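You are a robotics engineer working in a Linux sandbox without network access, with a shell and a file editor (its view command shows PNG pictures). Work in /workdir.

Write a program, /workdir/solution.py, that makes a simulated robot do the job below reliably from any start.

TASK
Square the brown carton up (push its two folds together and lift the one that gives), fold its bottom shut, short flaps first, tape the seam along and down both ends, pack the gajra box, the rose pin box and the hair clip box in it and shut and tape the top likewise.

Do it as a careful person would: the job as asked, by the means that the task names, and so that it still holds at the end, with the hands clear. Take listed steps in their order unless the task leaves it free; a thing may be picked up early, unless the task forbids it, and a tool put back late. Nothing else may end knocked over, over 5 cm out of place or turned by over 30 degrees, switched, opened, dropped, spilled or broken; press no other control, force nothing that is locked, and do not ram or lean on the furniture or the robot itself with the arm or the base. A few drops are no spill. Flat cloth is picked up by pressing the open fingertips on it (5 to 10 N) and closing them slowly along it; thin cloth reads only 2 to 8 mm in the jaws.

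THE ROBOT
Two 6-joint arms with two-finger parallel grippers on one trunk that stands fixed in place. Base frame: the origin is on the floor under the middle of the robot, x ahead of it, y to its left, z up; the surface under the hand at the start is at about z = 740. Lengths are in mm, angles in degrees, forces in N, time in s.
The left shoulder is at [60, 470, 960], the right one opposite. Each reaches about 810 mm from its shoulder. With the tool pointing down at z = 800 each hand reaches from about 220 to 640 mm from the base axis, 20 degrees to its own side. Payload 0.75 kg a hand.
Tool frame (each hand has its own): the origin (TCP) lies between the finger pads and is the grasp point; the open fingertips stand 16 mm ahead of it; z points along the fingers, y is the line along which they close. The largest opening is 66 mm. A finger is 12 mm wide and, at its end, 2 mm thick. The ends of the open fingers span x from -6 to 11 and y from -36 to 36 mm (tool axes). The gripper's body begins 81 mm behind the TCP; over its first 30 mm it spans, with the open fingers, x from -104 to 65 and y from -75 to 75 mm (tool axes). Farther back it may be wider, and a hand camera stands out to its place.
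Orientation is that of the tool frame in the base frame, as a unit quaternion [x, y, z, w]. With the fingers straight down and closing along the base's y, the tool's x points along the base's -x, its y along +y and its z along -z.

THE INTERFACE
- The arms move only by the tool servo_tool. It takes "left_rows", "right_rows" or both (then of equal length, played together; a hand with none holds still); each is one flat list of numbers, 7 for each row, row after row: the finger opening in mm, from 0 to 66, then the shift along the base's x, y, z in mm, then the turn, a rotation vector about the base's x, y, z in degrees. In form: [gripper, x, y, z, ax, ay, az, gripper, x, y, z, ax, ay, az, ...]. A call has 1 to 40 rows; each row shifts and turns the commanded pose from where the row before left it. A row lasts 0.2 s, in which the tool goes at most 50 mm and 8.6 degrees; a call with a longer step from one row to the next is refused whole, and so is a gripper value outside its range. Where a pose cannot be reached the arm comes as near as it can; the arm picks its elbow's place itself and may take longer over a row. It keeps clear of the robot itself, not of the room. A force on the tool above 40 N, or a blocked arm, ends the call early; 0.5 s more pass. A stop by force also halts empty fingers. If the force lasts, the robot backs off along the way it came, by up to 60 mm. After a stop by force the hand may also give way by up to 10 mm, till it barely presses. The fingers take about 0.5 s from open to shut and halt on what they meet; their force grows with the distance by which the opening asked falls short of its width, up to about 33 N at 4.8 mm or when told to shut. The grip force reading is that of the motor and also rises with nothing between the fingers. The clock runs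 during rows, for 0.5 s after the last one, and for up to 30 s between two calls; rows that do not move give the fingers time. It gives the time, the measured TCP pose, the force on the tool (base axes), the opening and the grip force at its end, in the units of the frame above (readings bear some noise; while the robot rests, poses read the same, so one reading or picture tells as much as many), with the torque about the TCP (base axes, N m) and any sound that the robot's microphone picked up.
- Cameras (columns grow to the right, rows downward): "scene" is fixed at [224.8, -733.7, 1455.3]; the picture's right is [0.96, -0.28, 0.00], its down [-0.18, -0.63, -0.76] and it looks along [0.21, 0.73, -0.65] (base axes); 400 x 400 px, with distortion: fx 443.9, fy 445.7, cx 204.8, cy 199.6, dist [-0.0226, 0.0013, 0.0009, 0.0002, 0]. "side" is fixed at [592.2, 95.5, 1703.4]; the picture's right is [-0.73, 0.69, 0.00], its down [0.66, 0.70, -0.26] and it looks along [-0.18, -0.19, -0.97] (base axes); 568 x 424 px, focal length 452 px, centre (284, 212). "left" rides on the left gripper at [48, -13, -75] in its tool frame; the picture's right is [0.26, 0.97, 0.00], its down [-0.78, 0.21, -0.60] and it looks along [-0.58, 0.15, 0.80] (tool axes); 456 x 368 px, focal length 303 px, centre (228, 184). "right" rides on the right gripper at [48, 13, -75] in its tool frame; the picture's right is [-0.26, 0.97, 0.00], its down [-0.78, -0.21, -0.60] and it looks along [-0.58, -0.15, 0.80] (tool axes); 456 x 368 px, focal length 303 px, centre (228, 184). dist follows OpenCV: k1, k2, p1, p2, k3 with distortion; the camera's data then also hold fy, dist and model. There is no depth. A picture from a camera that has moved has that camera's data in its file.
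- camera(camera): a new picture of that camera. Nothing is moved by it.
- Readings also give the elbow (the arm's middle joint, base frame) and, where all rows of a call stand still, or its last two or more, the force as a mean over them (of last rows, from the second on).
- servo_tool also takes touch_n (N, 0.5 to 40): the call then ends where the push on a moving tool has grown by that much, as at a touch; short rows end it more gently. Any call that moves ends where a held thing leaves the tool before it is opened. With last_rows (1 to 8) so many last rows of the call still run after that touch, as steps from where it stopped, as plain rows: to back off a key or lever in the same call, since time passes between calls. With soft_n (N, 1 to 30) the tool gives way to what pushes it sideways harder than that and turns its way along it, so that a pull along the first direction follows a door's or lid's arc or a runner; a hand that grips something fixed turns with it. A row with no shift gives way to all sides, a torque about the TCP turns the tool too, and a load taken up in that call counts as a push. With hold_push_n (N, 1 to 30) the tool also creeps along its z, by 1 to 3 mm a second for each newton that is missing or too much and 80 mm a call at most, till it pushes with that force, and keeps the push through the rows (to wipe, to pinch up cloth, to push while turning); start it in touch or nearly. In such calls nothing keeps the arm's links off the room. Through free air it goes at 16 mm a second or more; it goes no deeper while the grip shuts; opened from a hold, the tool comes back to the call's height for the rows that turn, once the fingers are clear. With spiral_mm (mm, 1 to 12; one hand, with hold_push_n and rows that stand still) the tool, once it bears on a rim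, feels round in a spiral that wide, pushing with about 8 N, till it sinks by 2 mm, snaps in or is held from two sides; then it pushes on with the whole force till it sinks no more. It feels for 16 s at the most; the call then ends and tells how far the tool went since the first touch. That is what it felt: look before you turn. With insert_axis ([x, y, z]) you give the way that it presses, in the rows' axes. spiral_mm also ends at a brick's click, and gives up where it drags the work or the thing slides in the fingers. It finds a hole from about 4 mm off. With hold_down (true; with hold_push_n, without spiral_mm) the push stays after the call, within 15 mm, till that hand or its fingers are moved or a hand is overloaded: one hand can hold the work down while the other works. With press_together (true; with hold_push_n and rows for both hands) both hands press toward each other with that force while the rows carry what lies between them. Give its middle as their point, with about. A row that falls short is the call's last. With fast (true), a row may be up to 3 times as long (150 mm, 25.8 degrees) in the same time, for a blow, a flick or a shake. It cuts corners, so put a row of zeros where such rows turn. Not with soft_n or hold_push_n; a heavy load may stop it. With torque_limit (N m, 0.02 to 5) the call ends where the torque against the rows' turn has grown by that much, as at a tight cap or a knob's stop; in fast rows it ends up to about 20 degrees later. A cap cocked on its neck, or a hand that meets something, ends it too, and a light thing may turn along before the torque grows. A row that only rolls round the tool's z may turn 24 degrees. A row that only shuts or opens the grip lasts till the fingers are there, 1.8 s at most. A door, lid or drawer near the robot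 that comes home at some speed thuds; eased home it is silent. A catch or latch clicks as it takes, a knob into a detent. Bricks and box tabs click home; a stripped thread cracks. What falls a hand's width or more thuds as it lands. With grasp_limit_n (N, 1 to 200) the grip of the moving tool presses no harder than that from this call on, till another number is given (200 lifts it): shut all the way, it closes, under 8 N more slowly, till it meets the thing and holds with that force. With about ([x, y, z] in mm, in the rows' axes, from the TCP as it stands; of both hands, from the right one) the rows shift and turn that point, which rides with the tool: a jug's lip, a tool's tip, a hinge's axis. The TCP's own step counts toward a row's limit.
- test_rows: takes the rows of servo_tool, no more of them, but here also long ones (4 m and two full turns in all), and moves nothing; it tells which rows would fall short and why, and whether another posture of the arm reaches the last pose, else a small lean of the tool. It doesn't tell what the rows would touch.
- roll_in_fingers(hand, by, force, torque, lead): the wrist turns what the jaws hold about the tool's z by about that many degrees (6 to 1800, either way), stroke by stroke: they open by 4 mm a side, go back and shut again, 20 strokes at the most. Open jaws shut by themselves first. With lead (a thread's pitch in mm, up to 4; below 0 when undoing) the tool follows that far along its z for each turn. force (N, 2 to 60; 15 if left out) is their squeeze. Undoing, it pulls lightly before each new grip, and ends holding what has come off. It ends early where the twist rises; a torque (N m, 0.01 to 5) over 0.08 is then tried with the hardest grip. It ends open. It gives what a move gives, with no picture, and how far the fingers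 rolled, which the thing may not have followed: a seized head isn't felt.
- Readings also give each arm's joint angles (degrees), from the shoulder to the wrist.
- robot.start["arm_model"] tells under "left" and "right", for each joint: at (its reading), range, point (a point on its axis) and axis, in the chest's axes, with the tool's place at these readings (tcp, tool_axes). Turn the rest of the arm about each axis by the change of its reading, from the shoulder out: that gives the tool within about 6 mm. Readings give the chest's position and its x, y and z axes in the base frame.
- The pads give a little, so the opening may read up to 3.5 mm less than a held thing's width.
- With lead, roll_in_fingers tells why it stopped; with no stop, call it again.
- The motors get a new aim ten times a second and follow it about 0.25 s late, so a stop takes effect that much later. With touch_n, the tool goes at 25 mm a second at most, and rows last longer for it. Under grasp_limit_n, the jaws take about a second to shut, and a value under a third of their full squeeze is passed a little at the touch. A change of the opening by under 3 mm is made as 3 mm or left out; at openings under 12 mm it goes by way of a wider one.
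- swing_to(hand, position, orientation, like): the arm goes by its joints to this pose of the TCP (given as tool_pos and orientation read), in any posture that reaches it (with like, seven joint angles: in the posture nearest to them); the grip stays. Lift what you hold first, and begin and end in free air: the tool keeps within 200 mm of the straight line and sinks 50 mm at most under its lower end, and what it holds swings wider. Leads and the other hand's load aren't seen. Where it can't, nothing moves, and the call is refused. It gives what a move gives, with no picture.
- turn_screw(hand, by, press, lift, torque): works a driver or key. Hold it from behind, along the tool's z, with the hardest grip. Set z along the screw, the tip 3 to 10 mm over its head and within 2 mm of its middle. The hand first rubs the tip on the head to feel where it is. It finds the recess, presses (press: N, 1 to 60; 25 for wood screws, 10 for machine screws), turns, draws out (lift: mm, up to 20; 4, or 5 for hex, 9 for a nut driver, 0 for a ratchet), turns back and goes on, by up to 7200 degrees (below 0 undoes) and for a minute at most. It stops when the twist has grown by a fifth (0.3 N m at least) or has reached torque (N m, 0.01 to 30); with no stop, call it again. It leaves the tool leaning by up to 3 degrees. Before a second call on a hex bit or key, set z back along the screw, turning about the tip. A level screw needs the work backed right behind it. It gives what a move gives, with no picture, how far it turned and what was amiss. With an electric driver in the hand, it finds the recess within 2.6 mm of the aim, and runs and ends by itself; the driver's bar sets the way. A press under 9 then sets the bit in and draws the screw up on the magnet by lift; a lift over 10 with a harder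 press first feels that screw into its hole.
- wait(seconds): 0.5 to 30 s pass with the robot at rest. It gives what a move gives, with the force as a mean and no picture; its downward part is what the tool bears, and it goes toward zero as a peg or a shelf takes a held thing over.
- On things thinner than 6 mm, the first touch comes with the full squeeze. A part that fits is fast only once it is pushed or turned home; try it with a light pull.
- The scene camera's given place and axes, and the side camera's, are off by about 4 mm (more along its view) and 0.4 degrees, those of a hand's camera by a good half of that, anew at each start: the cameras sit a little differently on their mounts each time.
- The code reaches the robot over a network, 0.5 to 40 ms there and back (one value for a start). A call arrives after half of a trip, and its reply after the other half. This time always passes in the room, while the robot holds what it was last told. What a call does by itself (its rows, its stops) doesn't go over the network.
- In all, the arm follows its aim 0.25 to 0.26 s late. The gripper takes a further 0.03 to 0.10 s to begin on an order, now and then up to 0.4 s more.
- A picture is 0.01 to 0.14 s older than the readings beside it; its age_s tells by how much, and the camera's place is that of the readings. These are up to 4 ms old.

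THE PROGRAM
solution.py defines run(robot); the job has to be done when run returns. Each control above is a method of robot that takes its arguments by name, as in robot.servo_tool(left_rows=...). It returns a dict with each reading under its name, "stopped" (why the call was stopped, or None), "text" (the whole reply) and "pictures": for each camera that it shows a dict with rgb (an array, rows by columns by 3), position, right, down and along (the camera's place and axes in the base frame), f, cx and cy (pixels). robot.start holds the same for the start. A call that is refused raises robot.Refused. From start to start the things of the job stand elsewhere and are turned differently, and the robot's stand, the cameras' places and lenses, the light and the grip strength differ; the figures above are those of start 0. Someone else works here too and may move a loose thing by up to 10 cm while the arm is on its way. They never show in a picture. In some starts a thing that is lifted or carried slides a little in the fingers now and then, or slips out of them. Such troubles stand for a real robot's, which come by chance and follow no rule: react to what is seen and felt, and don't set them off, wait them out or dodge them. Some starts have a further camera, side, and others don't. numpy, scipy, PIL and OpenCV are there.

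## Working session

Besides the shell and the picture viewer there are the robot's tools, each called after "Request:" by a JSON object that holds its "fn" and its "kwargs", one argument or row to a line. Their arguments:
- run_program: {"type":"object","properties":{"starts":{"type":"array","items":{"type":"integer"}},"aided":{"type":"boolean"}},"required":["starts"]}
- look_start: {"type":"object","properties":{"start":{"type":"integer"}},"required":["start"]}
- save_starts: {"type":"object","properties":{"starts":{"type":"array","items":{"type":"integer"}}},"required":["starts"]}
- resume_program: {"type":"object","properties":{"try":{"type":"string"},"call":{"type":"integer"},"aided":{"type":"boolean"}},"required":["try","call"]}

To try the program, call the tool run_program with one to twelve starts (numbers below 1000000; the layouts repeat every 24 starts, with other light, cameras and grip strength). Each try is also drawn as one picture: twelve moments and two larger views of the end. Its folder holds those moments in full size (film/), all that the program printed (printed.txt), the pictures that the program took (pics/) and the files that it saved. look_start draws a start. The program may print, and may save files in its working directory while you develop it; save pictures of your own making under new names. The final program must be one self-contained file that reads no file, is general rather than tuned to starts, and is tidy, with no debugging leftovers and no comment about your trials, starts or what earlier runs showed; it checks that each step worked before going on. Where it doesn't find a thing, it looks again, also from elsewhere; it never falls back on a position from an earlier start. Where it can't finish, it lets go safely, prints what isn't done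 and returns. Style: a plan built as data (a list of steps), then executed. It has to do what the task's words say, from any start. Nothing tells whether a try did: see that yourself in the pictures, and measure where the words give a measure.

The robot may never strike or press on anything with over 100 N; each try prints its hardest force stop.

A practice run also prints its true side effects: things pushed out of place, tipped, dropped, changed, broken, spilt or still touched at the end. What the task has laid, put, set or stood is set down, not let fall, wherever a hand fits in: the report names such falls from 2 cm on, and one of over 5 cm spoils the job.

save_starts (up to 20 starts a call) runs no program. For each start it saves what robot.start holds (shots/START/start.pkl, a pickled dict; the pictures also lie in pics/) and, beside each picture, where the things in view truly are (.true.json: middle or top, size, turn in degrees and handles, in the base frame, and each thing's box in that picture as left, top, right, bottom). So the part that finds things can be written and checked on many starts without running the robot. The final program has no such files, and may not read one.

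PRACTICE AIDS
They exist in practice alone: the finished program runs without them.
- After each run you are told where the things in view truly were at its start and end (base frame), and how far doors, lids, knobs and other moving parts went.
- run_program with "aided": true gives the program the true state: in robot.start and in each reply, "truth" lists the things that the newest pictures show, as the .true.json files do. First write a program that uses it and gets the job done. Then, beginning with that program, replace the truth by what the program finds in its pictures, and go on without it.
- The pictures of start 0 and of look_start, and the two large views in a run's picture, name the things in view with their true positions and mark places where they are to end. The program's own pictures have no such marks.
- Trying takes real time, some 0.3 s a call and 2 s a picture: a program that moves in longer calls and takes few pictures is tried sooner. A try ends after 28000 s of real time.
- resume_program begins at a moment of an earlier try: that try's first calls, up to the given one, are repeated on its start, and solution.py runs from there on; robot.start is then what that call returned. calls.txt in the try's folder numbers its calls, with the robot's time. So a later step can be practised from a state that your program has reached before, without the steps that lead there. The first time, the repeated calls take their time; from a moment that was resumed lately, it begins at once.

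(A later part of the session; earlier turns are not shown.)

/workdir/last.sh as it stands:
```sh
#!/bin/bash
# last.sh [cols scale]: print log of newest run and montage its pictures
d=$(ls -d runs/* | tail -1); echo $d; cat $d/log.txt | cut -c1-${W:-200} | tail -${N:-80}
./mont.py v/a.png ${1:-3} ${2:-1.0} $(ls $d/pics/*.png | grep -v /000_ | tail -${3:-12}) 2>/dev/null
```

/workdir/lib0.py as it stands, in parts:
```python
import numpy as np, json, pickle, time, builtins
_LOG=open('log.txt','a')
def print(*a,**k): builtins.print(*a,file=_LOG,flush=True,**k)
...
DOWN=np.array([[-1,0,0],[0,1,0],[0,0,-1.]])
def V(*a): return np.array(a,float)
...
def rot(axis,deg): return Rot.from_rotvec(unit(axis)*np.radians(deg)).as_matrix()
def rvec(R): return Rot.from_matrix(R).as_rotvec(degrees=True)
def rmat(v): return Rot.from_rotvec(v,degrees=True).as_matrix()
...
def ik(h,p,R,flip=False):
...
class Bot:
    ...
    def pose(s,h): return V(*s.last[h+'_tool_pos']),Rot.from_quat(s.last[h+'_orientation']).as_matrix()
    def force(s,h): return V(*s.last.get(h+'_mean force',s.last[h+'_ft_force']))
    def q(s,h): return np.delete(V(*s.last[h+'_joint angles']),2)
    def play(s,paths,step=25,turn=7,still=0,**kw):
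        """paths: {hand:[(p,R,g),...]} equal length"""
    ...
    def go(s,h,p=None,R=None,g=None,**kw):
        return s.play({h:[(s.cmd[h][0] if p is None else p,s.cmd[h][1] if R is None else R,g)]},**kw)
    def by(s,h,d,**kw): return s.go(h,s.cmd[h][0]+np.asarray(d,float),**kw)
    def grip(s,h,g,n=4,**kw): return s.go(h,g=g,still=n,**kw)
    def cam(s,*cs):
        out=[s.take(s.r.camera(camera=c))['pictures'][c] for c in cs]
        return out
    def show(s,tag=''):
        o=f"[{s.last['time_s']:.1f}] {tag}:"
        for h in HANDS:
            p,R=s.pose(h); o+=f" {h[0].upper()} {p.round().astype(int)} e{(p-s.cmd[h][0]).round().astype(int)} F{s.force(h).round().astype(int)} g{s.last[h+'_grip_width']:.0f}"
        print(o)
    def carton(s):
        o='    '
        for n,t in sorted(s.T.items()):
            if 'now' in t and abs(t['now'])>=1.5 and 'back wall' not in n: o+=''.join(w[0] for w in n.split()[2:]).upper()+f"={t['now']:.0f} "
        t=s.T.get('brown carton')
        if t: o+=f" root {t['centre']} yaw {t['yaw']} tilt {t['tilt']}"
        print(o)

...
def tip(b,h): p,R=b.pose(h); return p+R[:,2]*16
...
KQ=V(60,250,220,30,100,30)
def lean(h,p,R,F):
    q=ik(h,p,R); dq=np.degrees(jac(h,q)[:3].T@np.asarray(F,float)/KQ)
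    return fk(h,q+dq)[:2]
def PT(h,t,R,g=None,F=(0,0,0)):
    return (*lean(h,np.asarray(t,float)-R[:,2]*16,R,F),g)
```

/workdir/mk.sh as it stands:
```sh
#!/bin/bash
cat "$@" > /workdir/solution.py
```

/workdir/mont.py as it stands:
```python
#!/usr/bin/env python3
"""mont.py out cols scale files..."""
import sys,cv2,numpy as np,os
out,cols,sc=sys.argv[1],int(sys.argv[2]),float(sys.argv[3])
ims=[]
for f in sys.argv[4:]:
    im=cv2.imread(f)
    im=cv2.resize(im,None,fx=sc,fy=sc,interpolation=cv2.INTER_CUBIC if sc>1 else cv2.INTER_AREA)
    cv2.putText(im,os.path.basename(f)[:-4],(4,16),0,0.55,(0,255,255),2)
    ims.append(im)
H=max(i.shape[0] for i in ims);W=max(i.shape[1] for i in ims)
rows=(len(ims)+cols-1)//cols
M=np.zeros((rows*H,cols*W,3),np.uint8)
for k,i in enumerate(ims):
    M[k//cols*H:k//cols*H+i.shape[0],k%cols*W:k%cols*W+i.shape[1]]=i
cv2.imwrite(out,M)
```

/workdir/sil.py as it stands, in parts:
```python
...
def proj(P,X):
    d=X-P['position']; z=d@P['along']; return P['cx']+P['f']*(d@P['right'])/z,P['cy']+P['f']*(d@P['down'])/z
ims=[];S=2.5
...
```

```bash
cd /workdir
cat > vis.py <<'EOF'
import json,cv2,numpy as np
def load(f):
    P=json.load(open(f[:-4]+'.json')); P={k:(np.array(v) if isinstance(v,list) else v) for k,v in P.items()}; P['rgb']=cv2.imread(f)[...,::-1].copy(); return P
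def proj(P,X):
    d=X-P['position']; z=d@P['along']; x=(d@P['right'])/z; y=(d@P['down'])/z
    if 'dist' in P:
        k1,k2,p1,p2,k3=P['dist']; r=x*x+y*y; k=1+k1*r+k2*r*r+k3*r**3
        x,y=x*k+2*p1*x*y+p2*(r+2*x*x),y*k+p1*(r+2*y*y)+2*p2*x*y
    return P['cx']+P['f']*x,P['cy']+P.get('fy',P['f'])*y
def rect(P,o,a,b,ra,rb,S=2,grid=20,gamma=.8):
    A,B=np.meshgrid(np.arange(*ra,1/S),np.arange(*rb,1/S))
    u,v=proj(P,o+A[...,None]*a+B[...,None]*b)
    im=cv2.remap(P['rgb'],u.astype('f')-.5,v.astype('f')-.5,cv2.INTER_CUBIC); im=(255*(im/255.)**gamma).astype('uint8')
    if grid:
        ov=im.copy()
        for t in range(-600,600,grid):
            x=int((t-ra[0])*S); y=int((t-rb[0])*S)
            cv2.line(ov,(x,0),(x,9999),(0,255,255),1); cv2.line(ov,(0,y),(9999,y),(0,255,255),1)
        im=cv2.addWeighted(im,.75,ov,.25,0)
        for t in range(-600,600,grid):
            x=int((t-ra[0])*S); y=int((t-rb[0])*S)
            cv2.putText(im,str(t),(x+1,im.shape[0]-4),0,.35,(0,0,255),1); cv2.putText(im,str(t),(1,y-2),0,.35,(0,0,255),1)
    return im
EOF
python3 - <<'EOF'
from vis import *
import glob
ims=[]
for f,c,yaw in [('runs/004_start1/pics/034_right.png',(471,-481),2),('runs/004_start1/pics/006_right.png',(471,-481),2),('shots/4/pics/000_side.png',(432,-499),3)]:
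    P=load(f); y=np.radians(yaw); a=np.array([np.cos(y),np.sin(y),0]); b=np.array([-np.sin(y),np.cos(y),0])
    ims.append(rect(P,np.array([*c,794.]),a,-b,(-180,180),(-80,80),S=3))
cv2.imwrite('v/a.png',np.vstack(ims)[...,::-1])
EOF
```

```text
(no output)
```

View /workdir/v/a.png

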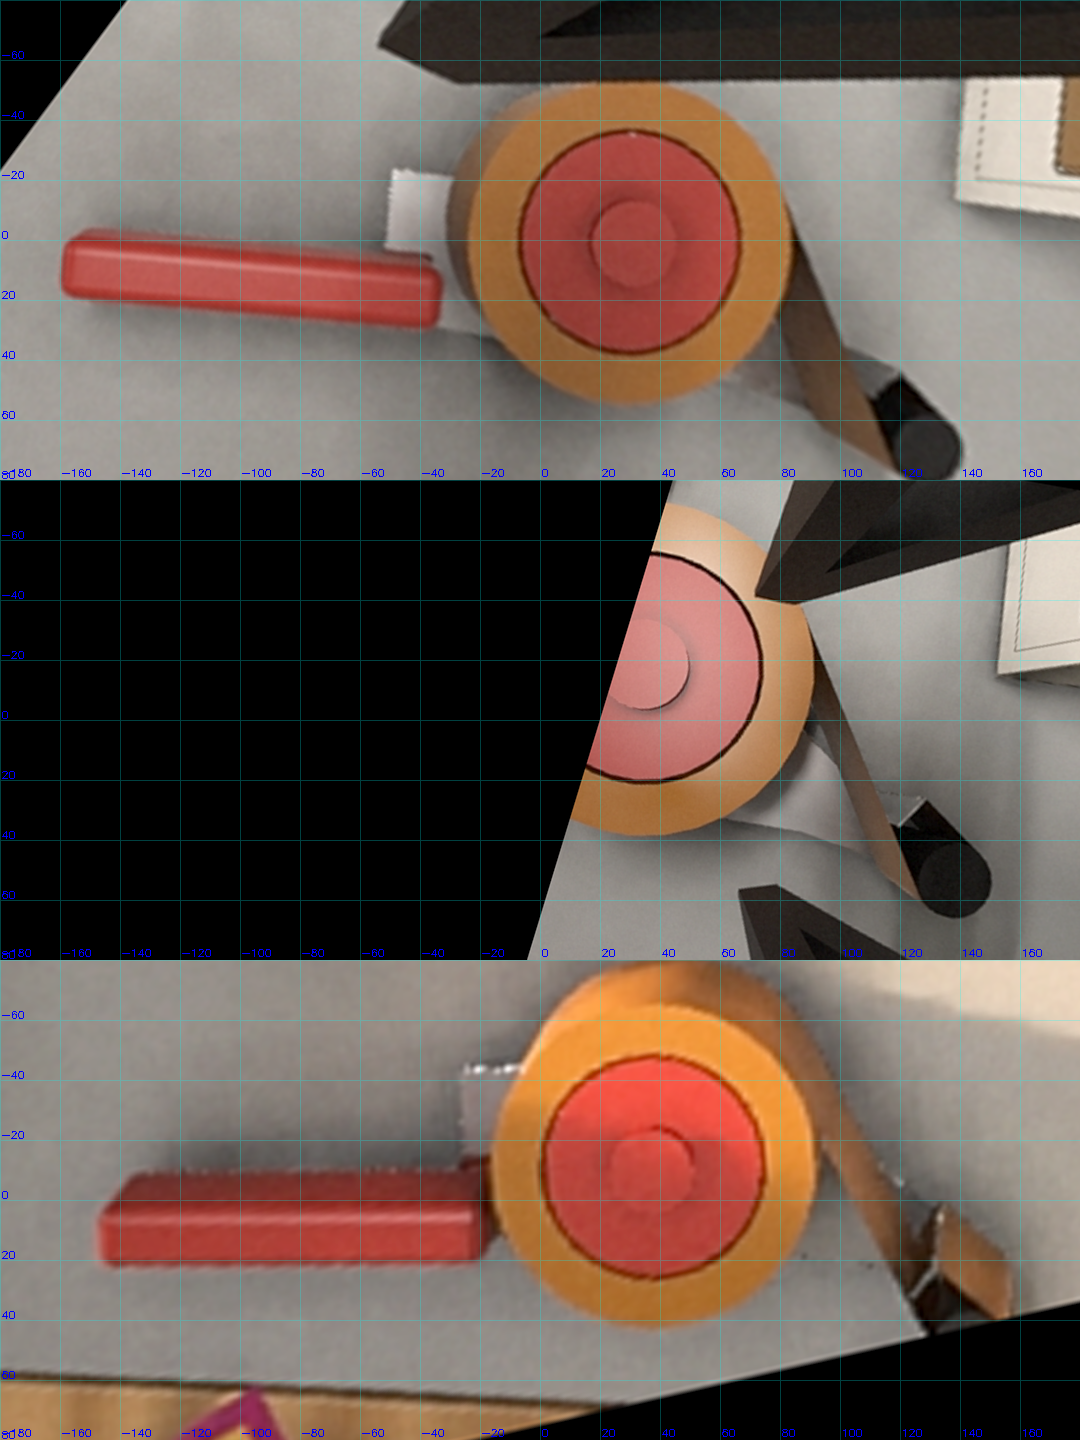

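```bash
cd /workdir
cat > gun.py <<'EOF'
GRIPX=-62
def gunG(t,phi):
    """gun axes for travel direction t, handle leaning forward by phi"""
    gx=-Z*np.cos(np.radians(phi))-t*np.sin(np.radians(phi)); gz=np.cross(Z,t)
    return np.column_stack([gx,np.cross(gz,gx),gz])
GOFF=V(GRIPX-141.5,32.5,-10)
def gunpose(roller,t,phi,F=None):
    G=gunG(t,phi); return roller+G@GOFF,G@DOWN
def rollerof(b):
    p,R=b.pose('right'); return p-R@DOWN@GOFF
def takegun(b):
    T=b.T['red tape gun']; G=rot(Z,T['yaw']); p=V(*T['centre'])+G@V(GRIPX,-18,0); R=G@DOWN
    b.go('right',V(p[0],p[1],900),R,66); b.go('right',V(p[0],p[1],810),R,55,still=2)
    b.by('right',(p-b.pose('right')[0])*[1,1,0],still=2)
    b.cam('right')
    b.by('right',[0,0,-70],touch_n=6,step=4); b.show('down')
    b.by('right',[0,0,5]); b.grip('right',0,6); b.show('gripped'); print(b.last['right_grip_width'],b.last['right_finger_force'])
    b.cam('right')
    b.by('right',[0,0,100],step=10,still=3); b.show('lifted'); print(b.T['red tape gun'])
    b.cam('right')
EOF
cat > e5.py <<'EOF'
def run(robot):
    b=Bot(robot)
    b.go('left',[350,150,950],DOWN)
    takegun(b)
    t=-X
    b.by('right',[0,0,150])
    b.go('right',*gunpose(V(500,-230,850),t,30),still=3); b.show('hang'); print(b.q('right'),rollerof(b)); b.cam('scene','side','right'); print(b.T['red tape gun'])
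EOF
./mk.sh lib0.py gun.py e5.py
python3 - <<'EOF'
exec(open('lib0.py').read().replace("open('log.txt','a')","__import__('sys').stdout")); exec(open('gun.py').read())
for be in (0,30,60,90):
  t=V(-np.cos(np.radians(be)),np.sin(np.radians(be)),0); c=V(410,-130,0)
  print('beta',be)
  for s,z,phi in [(-115,790,-15),(-115,850,-5),(0,850,30),(115,850,50),(115,790,60),(115,790,100)]:
    print('  ',ik('right',*gunpose(c+t*s+Z*z,t,phi)))
EOF
```

```text
beta 0
   [15.3 57.1 51.2 94.9 75.5 86. ]
   [16.3 43.3 63.5 94.8 74.5 77.5]
   [ 28.5   7.3 126.4 110.6  69.8  12.6]
   [ 56.4  -5.9 155.5 142.4  65.1 -32. ]
   [ 63.5  20.6 158.2 153.5  88.9 -59.4]
   [  79.1   61.   146.5  167.8  117.  -105.6]
beta 30
   [ 10.1  32.7  99.6 119.6  61.6  55. ]
   [ 13.2  20.6 103.9 118.   55.7  51.7]
   [ 48.    3.  132.5 163.4  46.7 -18.4]
   [  82.7   11.5  130.5 -152.1   55.4  -66.8]
   [  86.9   28.3  128.4 -151.1   69.4  -71. ]
   [  93.9   55.3  113.9 -145.6   81.1 -106.1]
beta 60
   [ 14.3  15.3 133.1 161.7  59.7  24.5]
   [ 20.8   2.  131.8 166.9  44.6  14.4]
   [  64.3   11.5  120.1 -134.3   51.9  -62.3]
   [  82.5   34.1   90.2 -113.4   59.8  -99.3]
   [  84.3   47.4   84.2 -115.5   64.1 -102.5]
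   [  87.2   72.8   60.2 -113.7   66.7 -142.1]
beta 90
   [  41.3    6.   149.9 -136.1   72.2   -1.4]
   [  47.5   -6.1  141.8 -123.3   61.9  -30.7]
   [  68.8   26.8   95.1 -101.6   72.1  -86.3]
   None
   None
   None
```

Request:
{"fn": "run_program", "kwargs": {
  "starts": [12],
  "aided": true
}}

```text
start 12: the program ran to its end; ended at 24 s after 16 calls; force stops 0; side effects: tape gun is still touched; picture: runs/011_start12/film.png
truly, at the start (base frame, mm): brown carton middle [443.0, -66.0, 742.0], turned -90.0 degrees; gajra box middle [363.0, 180.0, 758.0], turned 73.0 degrees; brown carton inside top [403.0, -66.0, 813.0], turned -90.0 degrees; rose pin box middle [469.0, 170.0, 755.0], turned 72.0 degrees; hair clip box middle [594.0, 182.0, 757.0], turned -57.0 degrees; brown carton back bottom flap middle [362.0, -206.0, 751.0], turned to 0.0 degrees (shut 90.0, open 0.0); brown carton front bottom flap middle [362.0, -66.0, 742.0], turned to 0.0 degrees (shut 90.0, open 0.0); brown carton left bottom flap middle [366.0, -36.0, 748.0], turned to 0.0 degrees (shut 90.0, open 0.0); brown carton back wall middle [443.0, -206.0, 751.0], turned to 178.0 degrees (shut 90.0, open 0.0); brown carton left wall middle [443.0, -36.0, 748.0], turned to 2.0 degrees (shut 90.0, open 0.0); brown carton back top flap middle [524.0, -206.0, 751.0], turned to 0.0 degrees (shut 90.0, open 0.0); brown carton front top flap middle [524.0, -66.0, 742.0], turned to 0.0 degrees (shut 90.0, open 0.0); brown carton left top flap middle [520.0, -36.0, 748.0], turned to 0.0 degrees (shut 90.0, open 0.0); red tape gun middle [462.0, -437.0, 769.0], turned 2.0 degrees
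truly, at the end (base frame, mm): brown carton middle [443.0, -66.0, 742.0], turned -90.0 degrees; gajra box middle [363.0, 180.0, 758.0], turned 73.0 degrees; brown carton inside top [403.0, -66.0, 813.0], turned -90.0 degrees; rose pin box middle [469.0, 170.0, 755.0], turned 72.0 degrees; hair clip box middle [594.0, 182.0, 757.0], turned -57.0 degrees; red tape gun middle [462.0, -191.0, 985.0], turned 53.0 degrees; brown carton left bottom flap middle [366.0, -36.0, 748.0], turned to 0.0 degrees (shut 90.0, open 0.0); brown carton back wall middle [443.0, -206.0, 751.0], turned to 178.0 degrees (shut 90.0, open 0.0); brown carton back bottom flap middle [362.0, -206.0, 751.0], turned to 0.0 degrees (shut 90.0, open 0.0); brown carton left wall middle [443.0, -36.0, 748.0], turned to 2.0 degrees (shut 90.0, open 0.0); brown carton front bottom flap middle [362.0, -66.0, 742.0], turned to 0.0 degrees (shut 90.0, open 0.0); brown carton back top flap middle [524.0, -206.0, 751.0], turned to 0.0 degrees (shut 90.0, open 0.0); brown carton left top flap middle [520.0, -36.0, 748.0], turned to 0.0 degrees (shut 90.0, open 0.0); brown carton front top flap middle [524.0, -66.0, 742.0], turned to 0.0 degrees (shut 90.0, open 0.0); carton leaflet middle [742.0, -136.0, 873.0], turned -90.0 degrees
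truly, parts that move: brown carton back bottom flap turns from 90 (shut) to 0 (open) degrees: 0 at the start, 0 to 0 on the way, 0 at the end; brown carton front bottom flap turns from 90 (shut) to 0 (open) degrees: 0 at the start, 0 to 0 on the way, 0 at the end; brown carton left bottom flap turns from 90 (shut) to 0 (open) degrees: 0 at the start, 0 to 0 on the way, 0 at the end; brown carton back wall turns from 90 (shut) to 0 (open) degrees: 178 at the start, 178 to 178 on the way, 178 at the end; brown carton left wall turns from 90 (shut) to 0 (open) degrees: 2 at the start, 2 to 2 on the way, 2 at the end; brown carton back top flap turns from 90 (shut) to 0 (open) degrees: 0 at the start, 0 to 0 on the way, 0 at the end; brown carton front top flap turns from 90 (shut) to 0 (open) degrees: 0 at the start, 0 to 0 on the way, 0 at the end; brown carton left top flap turns from 90 (shut) to 0 (open) degrees: 0 at the start, 0 to 0 on the way, 0 at the end
```

```bash
cd /workdir; W=300 ./last.sh 3 0.9
```

```text
runs/011_start12
   STOPPED stopped in row 17 (right hand): the force on the tool change
[11.9] down: L [347 148 954] e[-3 -2  4] F[0 0 0] g66 R [ 402 -457  757] e[-1  1  0] F[-2  0  6] g55
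[14.7] gripped: L [347 148 954] e[-3 -2  4] F[0 0 0] g66 R [ 399 -458  758] e[-4  0 -4] F[1 0 0] g20
19.7 33.2
[17.8] lifted: L [347 148 954] e[-3 -2  4] F[0 0 0] g66 R [ 395 -458  853] e[-8  0 -9] F[ 0  0 -5] g20
{'name': 'red tape gun', 'centre': [456.0, -436.0, 832.0], 'size': [307.0, 125.0, 58.0], 'yaw': 3.0, 'tilt': 30, 'foot_top_z': [725.0, 939.0], 'handles': [[376.0, -458.0, 880.0]]}
[23.9] hang: L [347 148 954] e[-3 -2  4] F[0 0 0] g66 R [ 428 -220 1037] e[ 2  0 -6] F[ 1  0 -3] g20
[  7.8  15.1 114.2  94.2  81.9  22.2] [ 495.6 -238.3  842.8]
{'name': 'red tape gun', 'centre': [462.0, -191.0, 985.0], 'size': [307.0, 125.0, 58.0], 'yaw': 53.0, 'tilt': 111, 'foot_top_z': [822.0, 1147.0], 'handles': [[413.0, -239.0, 1050.0]]}
```

View /workdir/v/a.png

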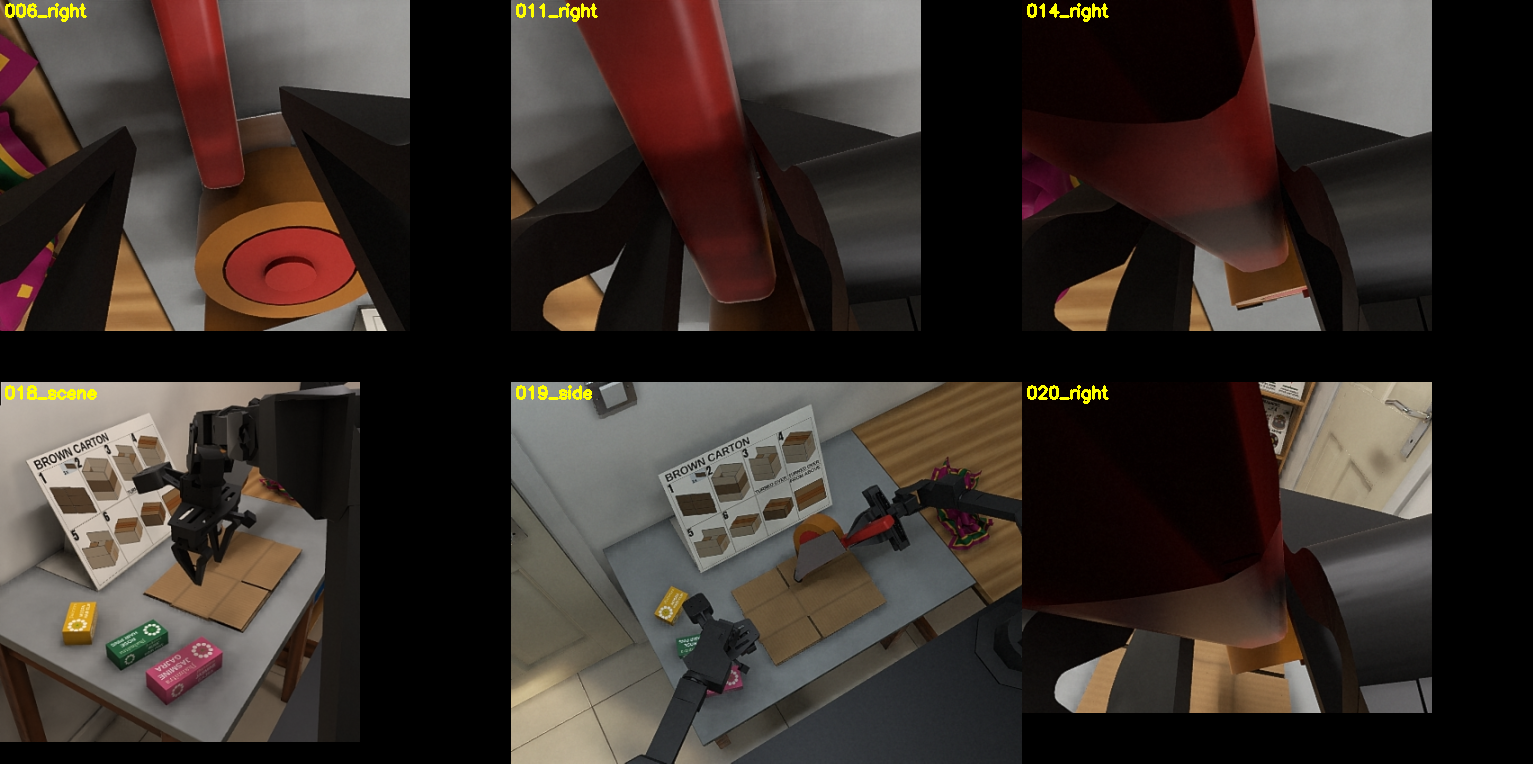

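```bash
cd /workdir; cat runs/011_start12/calls.txt | tail -6; cat >> gun.py <<'EOF'
def truegun(b):
    """gun axes and roller from truth (centre, handle, tilt) and the tool's y"""
    T=b.T['red tape gun']; c=V(*T['centre']); d=c-V(*T['handles'][0]); R=b.pose('right')[1]
    G0=R@DOWN; y=np.radians(T['yaw'])
    from scipy.optimize import least_squares
    def f(w):
        G=rmat(w)@G0
        return np.r_[G@V(93.7,17.8,0)-d,(np.degrees(np.arccos(G[2,2]))-T['tilt'])*1.5,0.3*np.dot(w,G0[:,0])]
    G=rmat(least_squares(f,V(0,0,0)).x)@G0
    return c+G@V(141.5,-50.5,0),G
class Held:
    def __init__(s,b):
        s.b=b; s.update()
    def update(s):
        r,G=truegun(s.b); p,R=s.b.pose('right'); s.off=G.T@(p-r); s.rel=G.T@R
    def pose(s,roller,t,phi,F=(0,0,0)):
        G=gunG(t,phi); return lean('right',roller+G@s.off,G@s.rel,F)
    def show(s,tag):
        r,G=truegun(s.b); p,R=s.b.pose('right')
        print(f"[{s.b.last['time_s']:.0f}] {tag} roller {r.round()} gx {(G[:,0]*100).round()} gz {(G[:,2]*100).round()} slip {rvec((G.T@R@s.rel.T).T).round()} F {s.b.force('right').round()} g {s.b.last['right_grip_width']}")
EOF
cat > e6.py <<'EOF'
def run(robot):
    b=Bot(robot); b.cam('side'); t=-X
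    H=Held(b); H.show('start'); print(H.off,rvec(H.rel@DOWN))
    RL=rot(X,-25)@DOWN@rot(Z,90)
    b.play({'left':[PT('left',V(443,-10,800),RL,66),PT('left',V(443,-10,752),RL,66,-Z*8)]},step=15)
    b.go('right',*H.pose(V(500,-200,800),t,30),still=3); H.show('above'); H.update()
    b.go('right',*H.pose(V(500,-200,775),t,30),still=3); H.show('above'); b.cam('side')
    for F in (0,3,6):
        b.go('right',*H.pose(V(500,-200,762),t,30,-Z*F),still=3,step=4); H.show(f'press {F}'); b.carton()
    for x in (480,450,420,390,360):
        b.go('right',*H.pose(V(x,-200,762),t,30,-Z*6),still=3,step=5); H.show(f'draw'); b.carton()
    b.cam('side','scene')
    for z in (780,810,840):
        b.go('right',*H.pose(V(360,-200,z),t,30),still=3,step=5); H.show(f'lift'); b.carton()
    b.cam('side','scene','left')
    print(b.last['text']); print([n for n in b.T])
EOF
./mk.sh lib0.py gun.py e6.py
```

```text
11 17.8 s camera
12 19.6 s servo_tool
13 23.9 s servo_tool
14 23.9 s camera
15 23.9 s camera
16 23.9 s camera
```

Request:
{"fn": "resume_program", "kwargs": {
  "try": "011_start12",
  "call": 13,
  "aided": true
}}

```text
start 12: the program ran to its end; ended at 55 s after 21 calls; force stops 0; side effects: carton left is still touched; tape gun is still touched; picture: runs/012_start12/film.png
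truly, at the start (base frame, mm): brown carton middle [443.0, -66.0, 742.0], turned -90.0 degrees; gajra box middle [363.0, 180.0, 758.0], turned 73.0 degrees; brown carton inside top [403.0, -66.0, 813.0], turned -90.0 degrees; rose pin box middle [469.0, 170.0, 755.0], turned 72.0 degrees; hair clip box middle [594.0, 182.0, 757.0], turned -57.0 degrees; brown carton back bottom flap middle [362.0, -206.0, 751.0], turned to 0.0 degrees (shut 90.0, open 0.0); brown carton front bottom flap middle [362.0, -66.0, 742.0], turned to 0.0 degrees (shut 90.0, open 0.0); brown carton left bottom flap middle [366.0, -36.0, 748.0], turned to 0.0 degrees (shut 90.0, open 0.0); brown carton back wall middle [443.0, -206.0, 751.0], turned to 178.0 degrees (shut 90.0, open 0.0); brown carton left wall middle [443.0, -36.0, 748.0], turned to 2.0 degrees (shut 90.0, open 0.0); brown carton back top flap middle [524.0, -206.0, 751.0], turned to 0.0 degrees (shut 90.0, open 0.0); brown carton front top flap middle [524.0, -66.0, 742.0], turned to 0.0 degrees (shut 90.0, open 0.0); brown carton left top flap middle [520.0, -36.0, 748.0], turned to 0.0 degrees (shut 90.0, open 0.0); red tape gun middle [462.0, -437.0, 769.0], turned 2.0 degrees
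truly, at the end (base frame, mm): brown carton middle [446.0, -69.0, 742.0], turned -90.0 degrees; gajra box middle [363.0, 180.0, 758.0], turned 73.0 degrees; brown carton inside top [406.0, -69.0, 814.0], turned -90.0 degrees; rose pin box middle [469.0, 170.0, 755.0], turned 72.0 degrees; hair clip box middle [594.0, 182.0, 757.0], turned -57.0 degrees; brown carton left wall middle [446.0, -39.0, 748.0], turned to 2.0 degrees (shut 90.0, open 0.0); brown carton left bottom flap middle [368.0, -38.0, 748.0], turned to 0.0 degrees (shut 90.0, open 0.0); brown carton left top flap middle [523.0, -39.0, 748.0], turned to 0.0 degrees (shut 90.0, open 0.0); red tape gun middle [335.0, -205.0, 982.0], turned -2.0 degrees; brown carton front bottom flap middle [364.0, -69.0, 742.0], turned to 0.0 degrees (shut 90.0, open 0.0); brown carton front top flap middle [527.0, -70.0, 742.0], turned to 0.0 degrees (shut 90.0, open 0.0); brown carton back wall middle [445.0, -209.0, 751.0], turned to 178.0 degrees (shut 90.0, open 0.0); brown carton back bottom flap middle [363.0, -208.0, 750.0], turned to 0.5 degrees (shut 90.0, open 0.0); brown carton back top flap middle [526.0, -210.0, 750.0], turned to 0.5 degrees (shut 90.0, open 0.0); carton leaflet middle [742.0, -136.0, 873.0], turned -90.0 degrees
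truly, parts that move: brown carton back bottom flap turns from 90 (shut) to 0 (open) degrees: 0 at the start, 0 to 0.5 on the way, 0.5 at the end; brown carton front bottom flap turns from 90 (shut) to 0 (open) degrees: 0 at the start, 0 to 0 on the way, 0 at the end; brown carton left bottom flap turns from 90 (shut) to 0 (open) degrees: 0 at the start, 0 to 0 on the way, 0 at the end; brown carton back wall turns from 90 (shut) to 0 (open) degrees: 178 at the start, 178 to 178 on the way, 178 at the end; brown carton left wall turns from 90 (shut) to 0 (open) degrees: 2 at the start, 2 to 2 on the way, 2 at the end; brown carton back top flap turns from 90 (shut) to 0 (open) degrees: 0 at the start, 0 to 0.5 on the way, 0.5 at the end; brown carton front top flap turns from 90 (shut) to 0 (open) degrees: 0 at the start, 0 to 0 on the way, 0 at the end; brown carton left top flap turns from 90 (shut) to 0 (open) degrees: 0 at the start, 0 to 0 on the way, 0 at the end
```

```bash
cd /workdir; W=300 ./last.sh 3 0.9 | grep -v -E '^(left_|right_|chest)'
```

```text
runs/012_start12
[24] start roller [ 470. -130.  848.] gx [ 37.  48. -79.] gz [ 35. -86. -37.] slip [0. 0. 0.] F [ 0. -0. -3.] g 19.7
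[-209.4   42.4   -5.4] [  8.3 -31.5   1. ]
[31] above roller [ 500. -212.  794.] gx [ 50.  -5. -86.] gz [  -2. -100.    4.] slip [ 0. -3.  1.] F [ 3.  1. -5.] g 18.6
[32] above roller [ 498. -195.  774.] gx [ 50.   1. -87.] gz [   3. -100.    1.] slip [-1.  0. -1.] F [ 0.  0. -2.] g 18.6
[34] press 0 roller [ 502. -194.  765.] gx [ 51.   1. -86.] gz [   1. -100.   -1.] slip [0. 1. 0.] F [ 0.  1. -2.] g 18.6
    LW=2  root [445.0, -69.0, 742.0] yaw -90.0 tilt 0
[36] press 3 roller [ 501. -196.  764.] gx [ 51.   1. -86.] gz [   3. -100.    1.] slip [-1.  0. -0.] F [-1.  1.  1.] g 18.6
    LW=2  root [445.0, -69.0, 742.0] yaw -90.0 tilt 0
[37] press 6 roller [ 501. -196.  764.] gx [ 51.   1. -86.] gz [   3. -100.    1.] slip [-1.  0. -0.] F [0. 0. 3.] g 18.6
    LW=2  root [445.0, -69.0, 742.0] yaw -90.0 tilt 0
[39] draw roller [ 495. -201.  763.] gx [ 56.   1. -83.] gz [   3. -100.    1.] slip [-1.  1.  3.] F [3. 1. 1.] g 18.3
    LW=2  root [445.0, -69.0, 742.0] yaw -90.0 tilt 0
[42] draw roller [ 466. -200.  765.] gx [ 56.   1. -83.] gz [   3. -100.    1.] slip [-1.  1.  4.] F [3. 0. 2.] g 18.3
    LW=2  root [445.0, -69.0, 742.0] yaw -90.0 tilt 0
[44] draw roller [ 434. -200.  764.] gx [ 56.   1. -83.] gz [   3. -100.    1.] slip [-1.  1.  4.] F [ 3.  1. -1.] g 18.3
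    LW=2  root [445.0, -69.0, 742.0] yaw -90.0 tilt 0
[46] draw roller [ 404. -202.  764.] gx [ 56.   0. -83.] gz [   2. -100.    1.] slip [-0.  1.  4.] F [ 2.  1. -2.] g 18.3
    LW=2  root [445.0, -69.0, 742.0] yaw -90.0 tilt 0
[48] draw roller [ 372. -203.  764.] gx [ 55.   0. -83.] gz [   2. -100.    1.] slip [-0.  1.  3.] F [ 3.  1. -3.] g 18.3
    LW=2  root [445.0, -69.0, 742.0] yaw -90.0 tilt 0
[51] lift roller [ 368. -204.  779.] gx [ 54.   0. -84.] gz [   2. -100.    1.] slip [-1.  1.  3.] F [ 1. -0. -6.] g 18.3
    LW=2  root [445.0, -69.0, 742.0] yaw -90.0 tilt 0
[53] lift roller [ 370. -207.  806.] gx [ 55.  -1. -84.] gz [   2. -100.    3.] slip [-1.  0.  4.] F [ 1. -0. -6.] g 18.3
    LW=2  root [446.0, -69.0, 742.0] yaw -90.0 tilt 0
[55] lift roller [ 371. -209.  836.] gx [ 55.  -2. -83.] gz [   1. -100.    3.] slip [-1. -0.  4.] F [ 0. -0. -6.] g 18.3
    LW=2  root [446.0, -69.0, 742.0] yaw -90.0 tilt 0
time_s: 55.4
right joints allow a turn about the tool's z of: [140.0, -200.0]
['brown carton', 'gajra box', 'brown carton inside', 'rose pin box', 'hair clip box', 'red tape gun', 'brown carton left bottom flap', 'brown carton back wall', 'brown carton back bottom flap', 'brown carton left wall', 'brown carton front bottom flap', 'brown carton back top flap', 'brown carton le
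```

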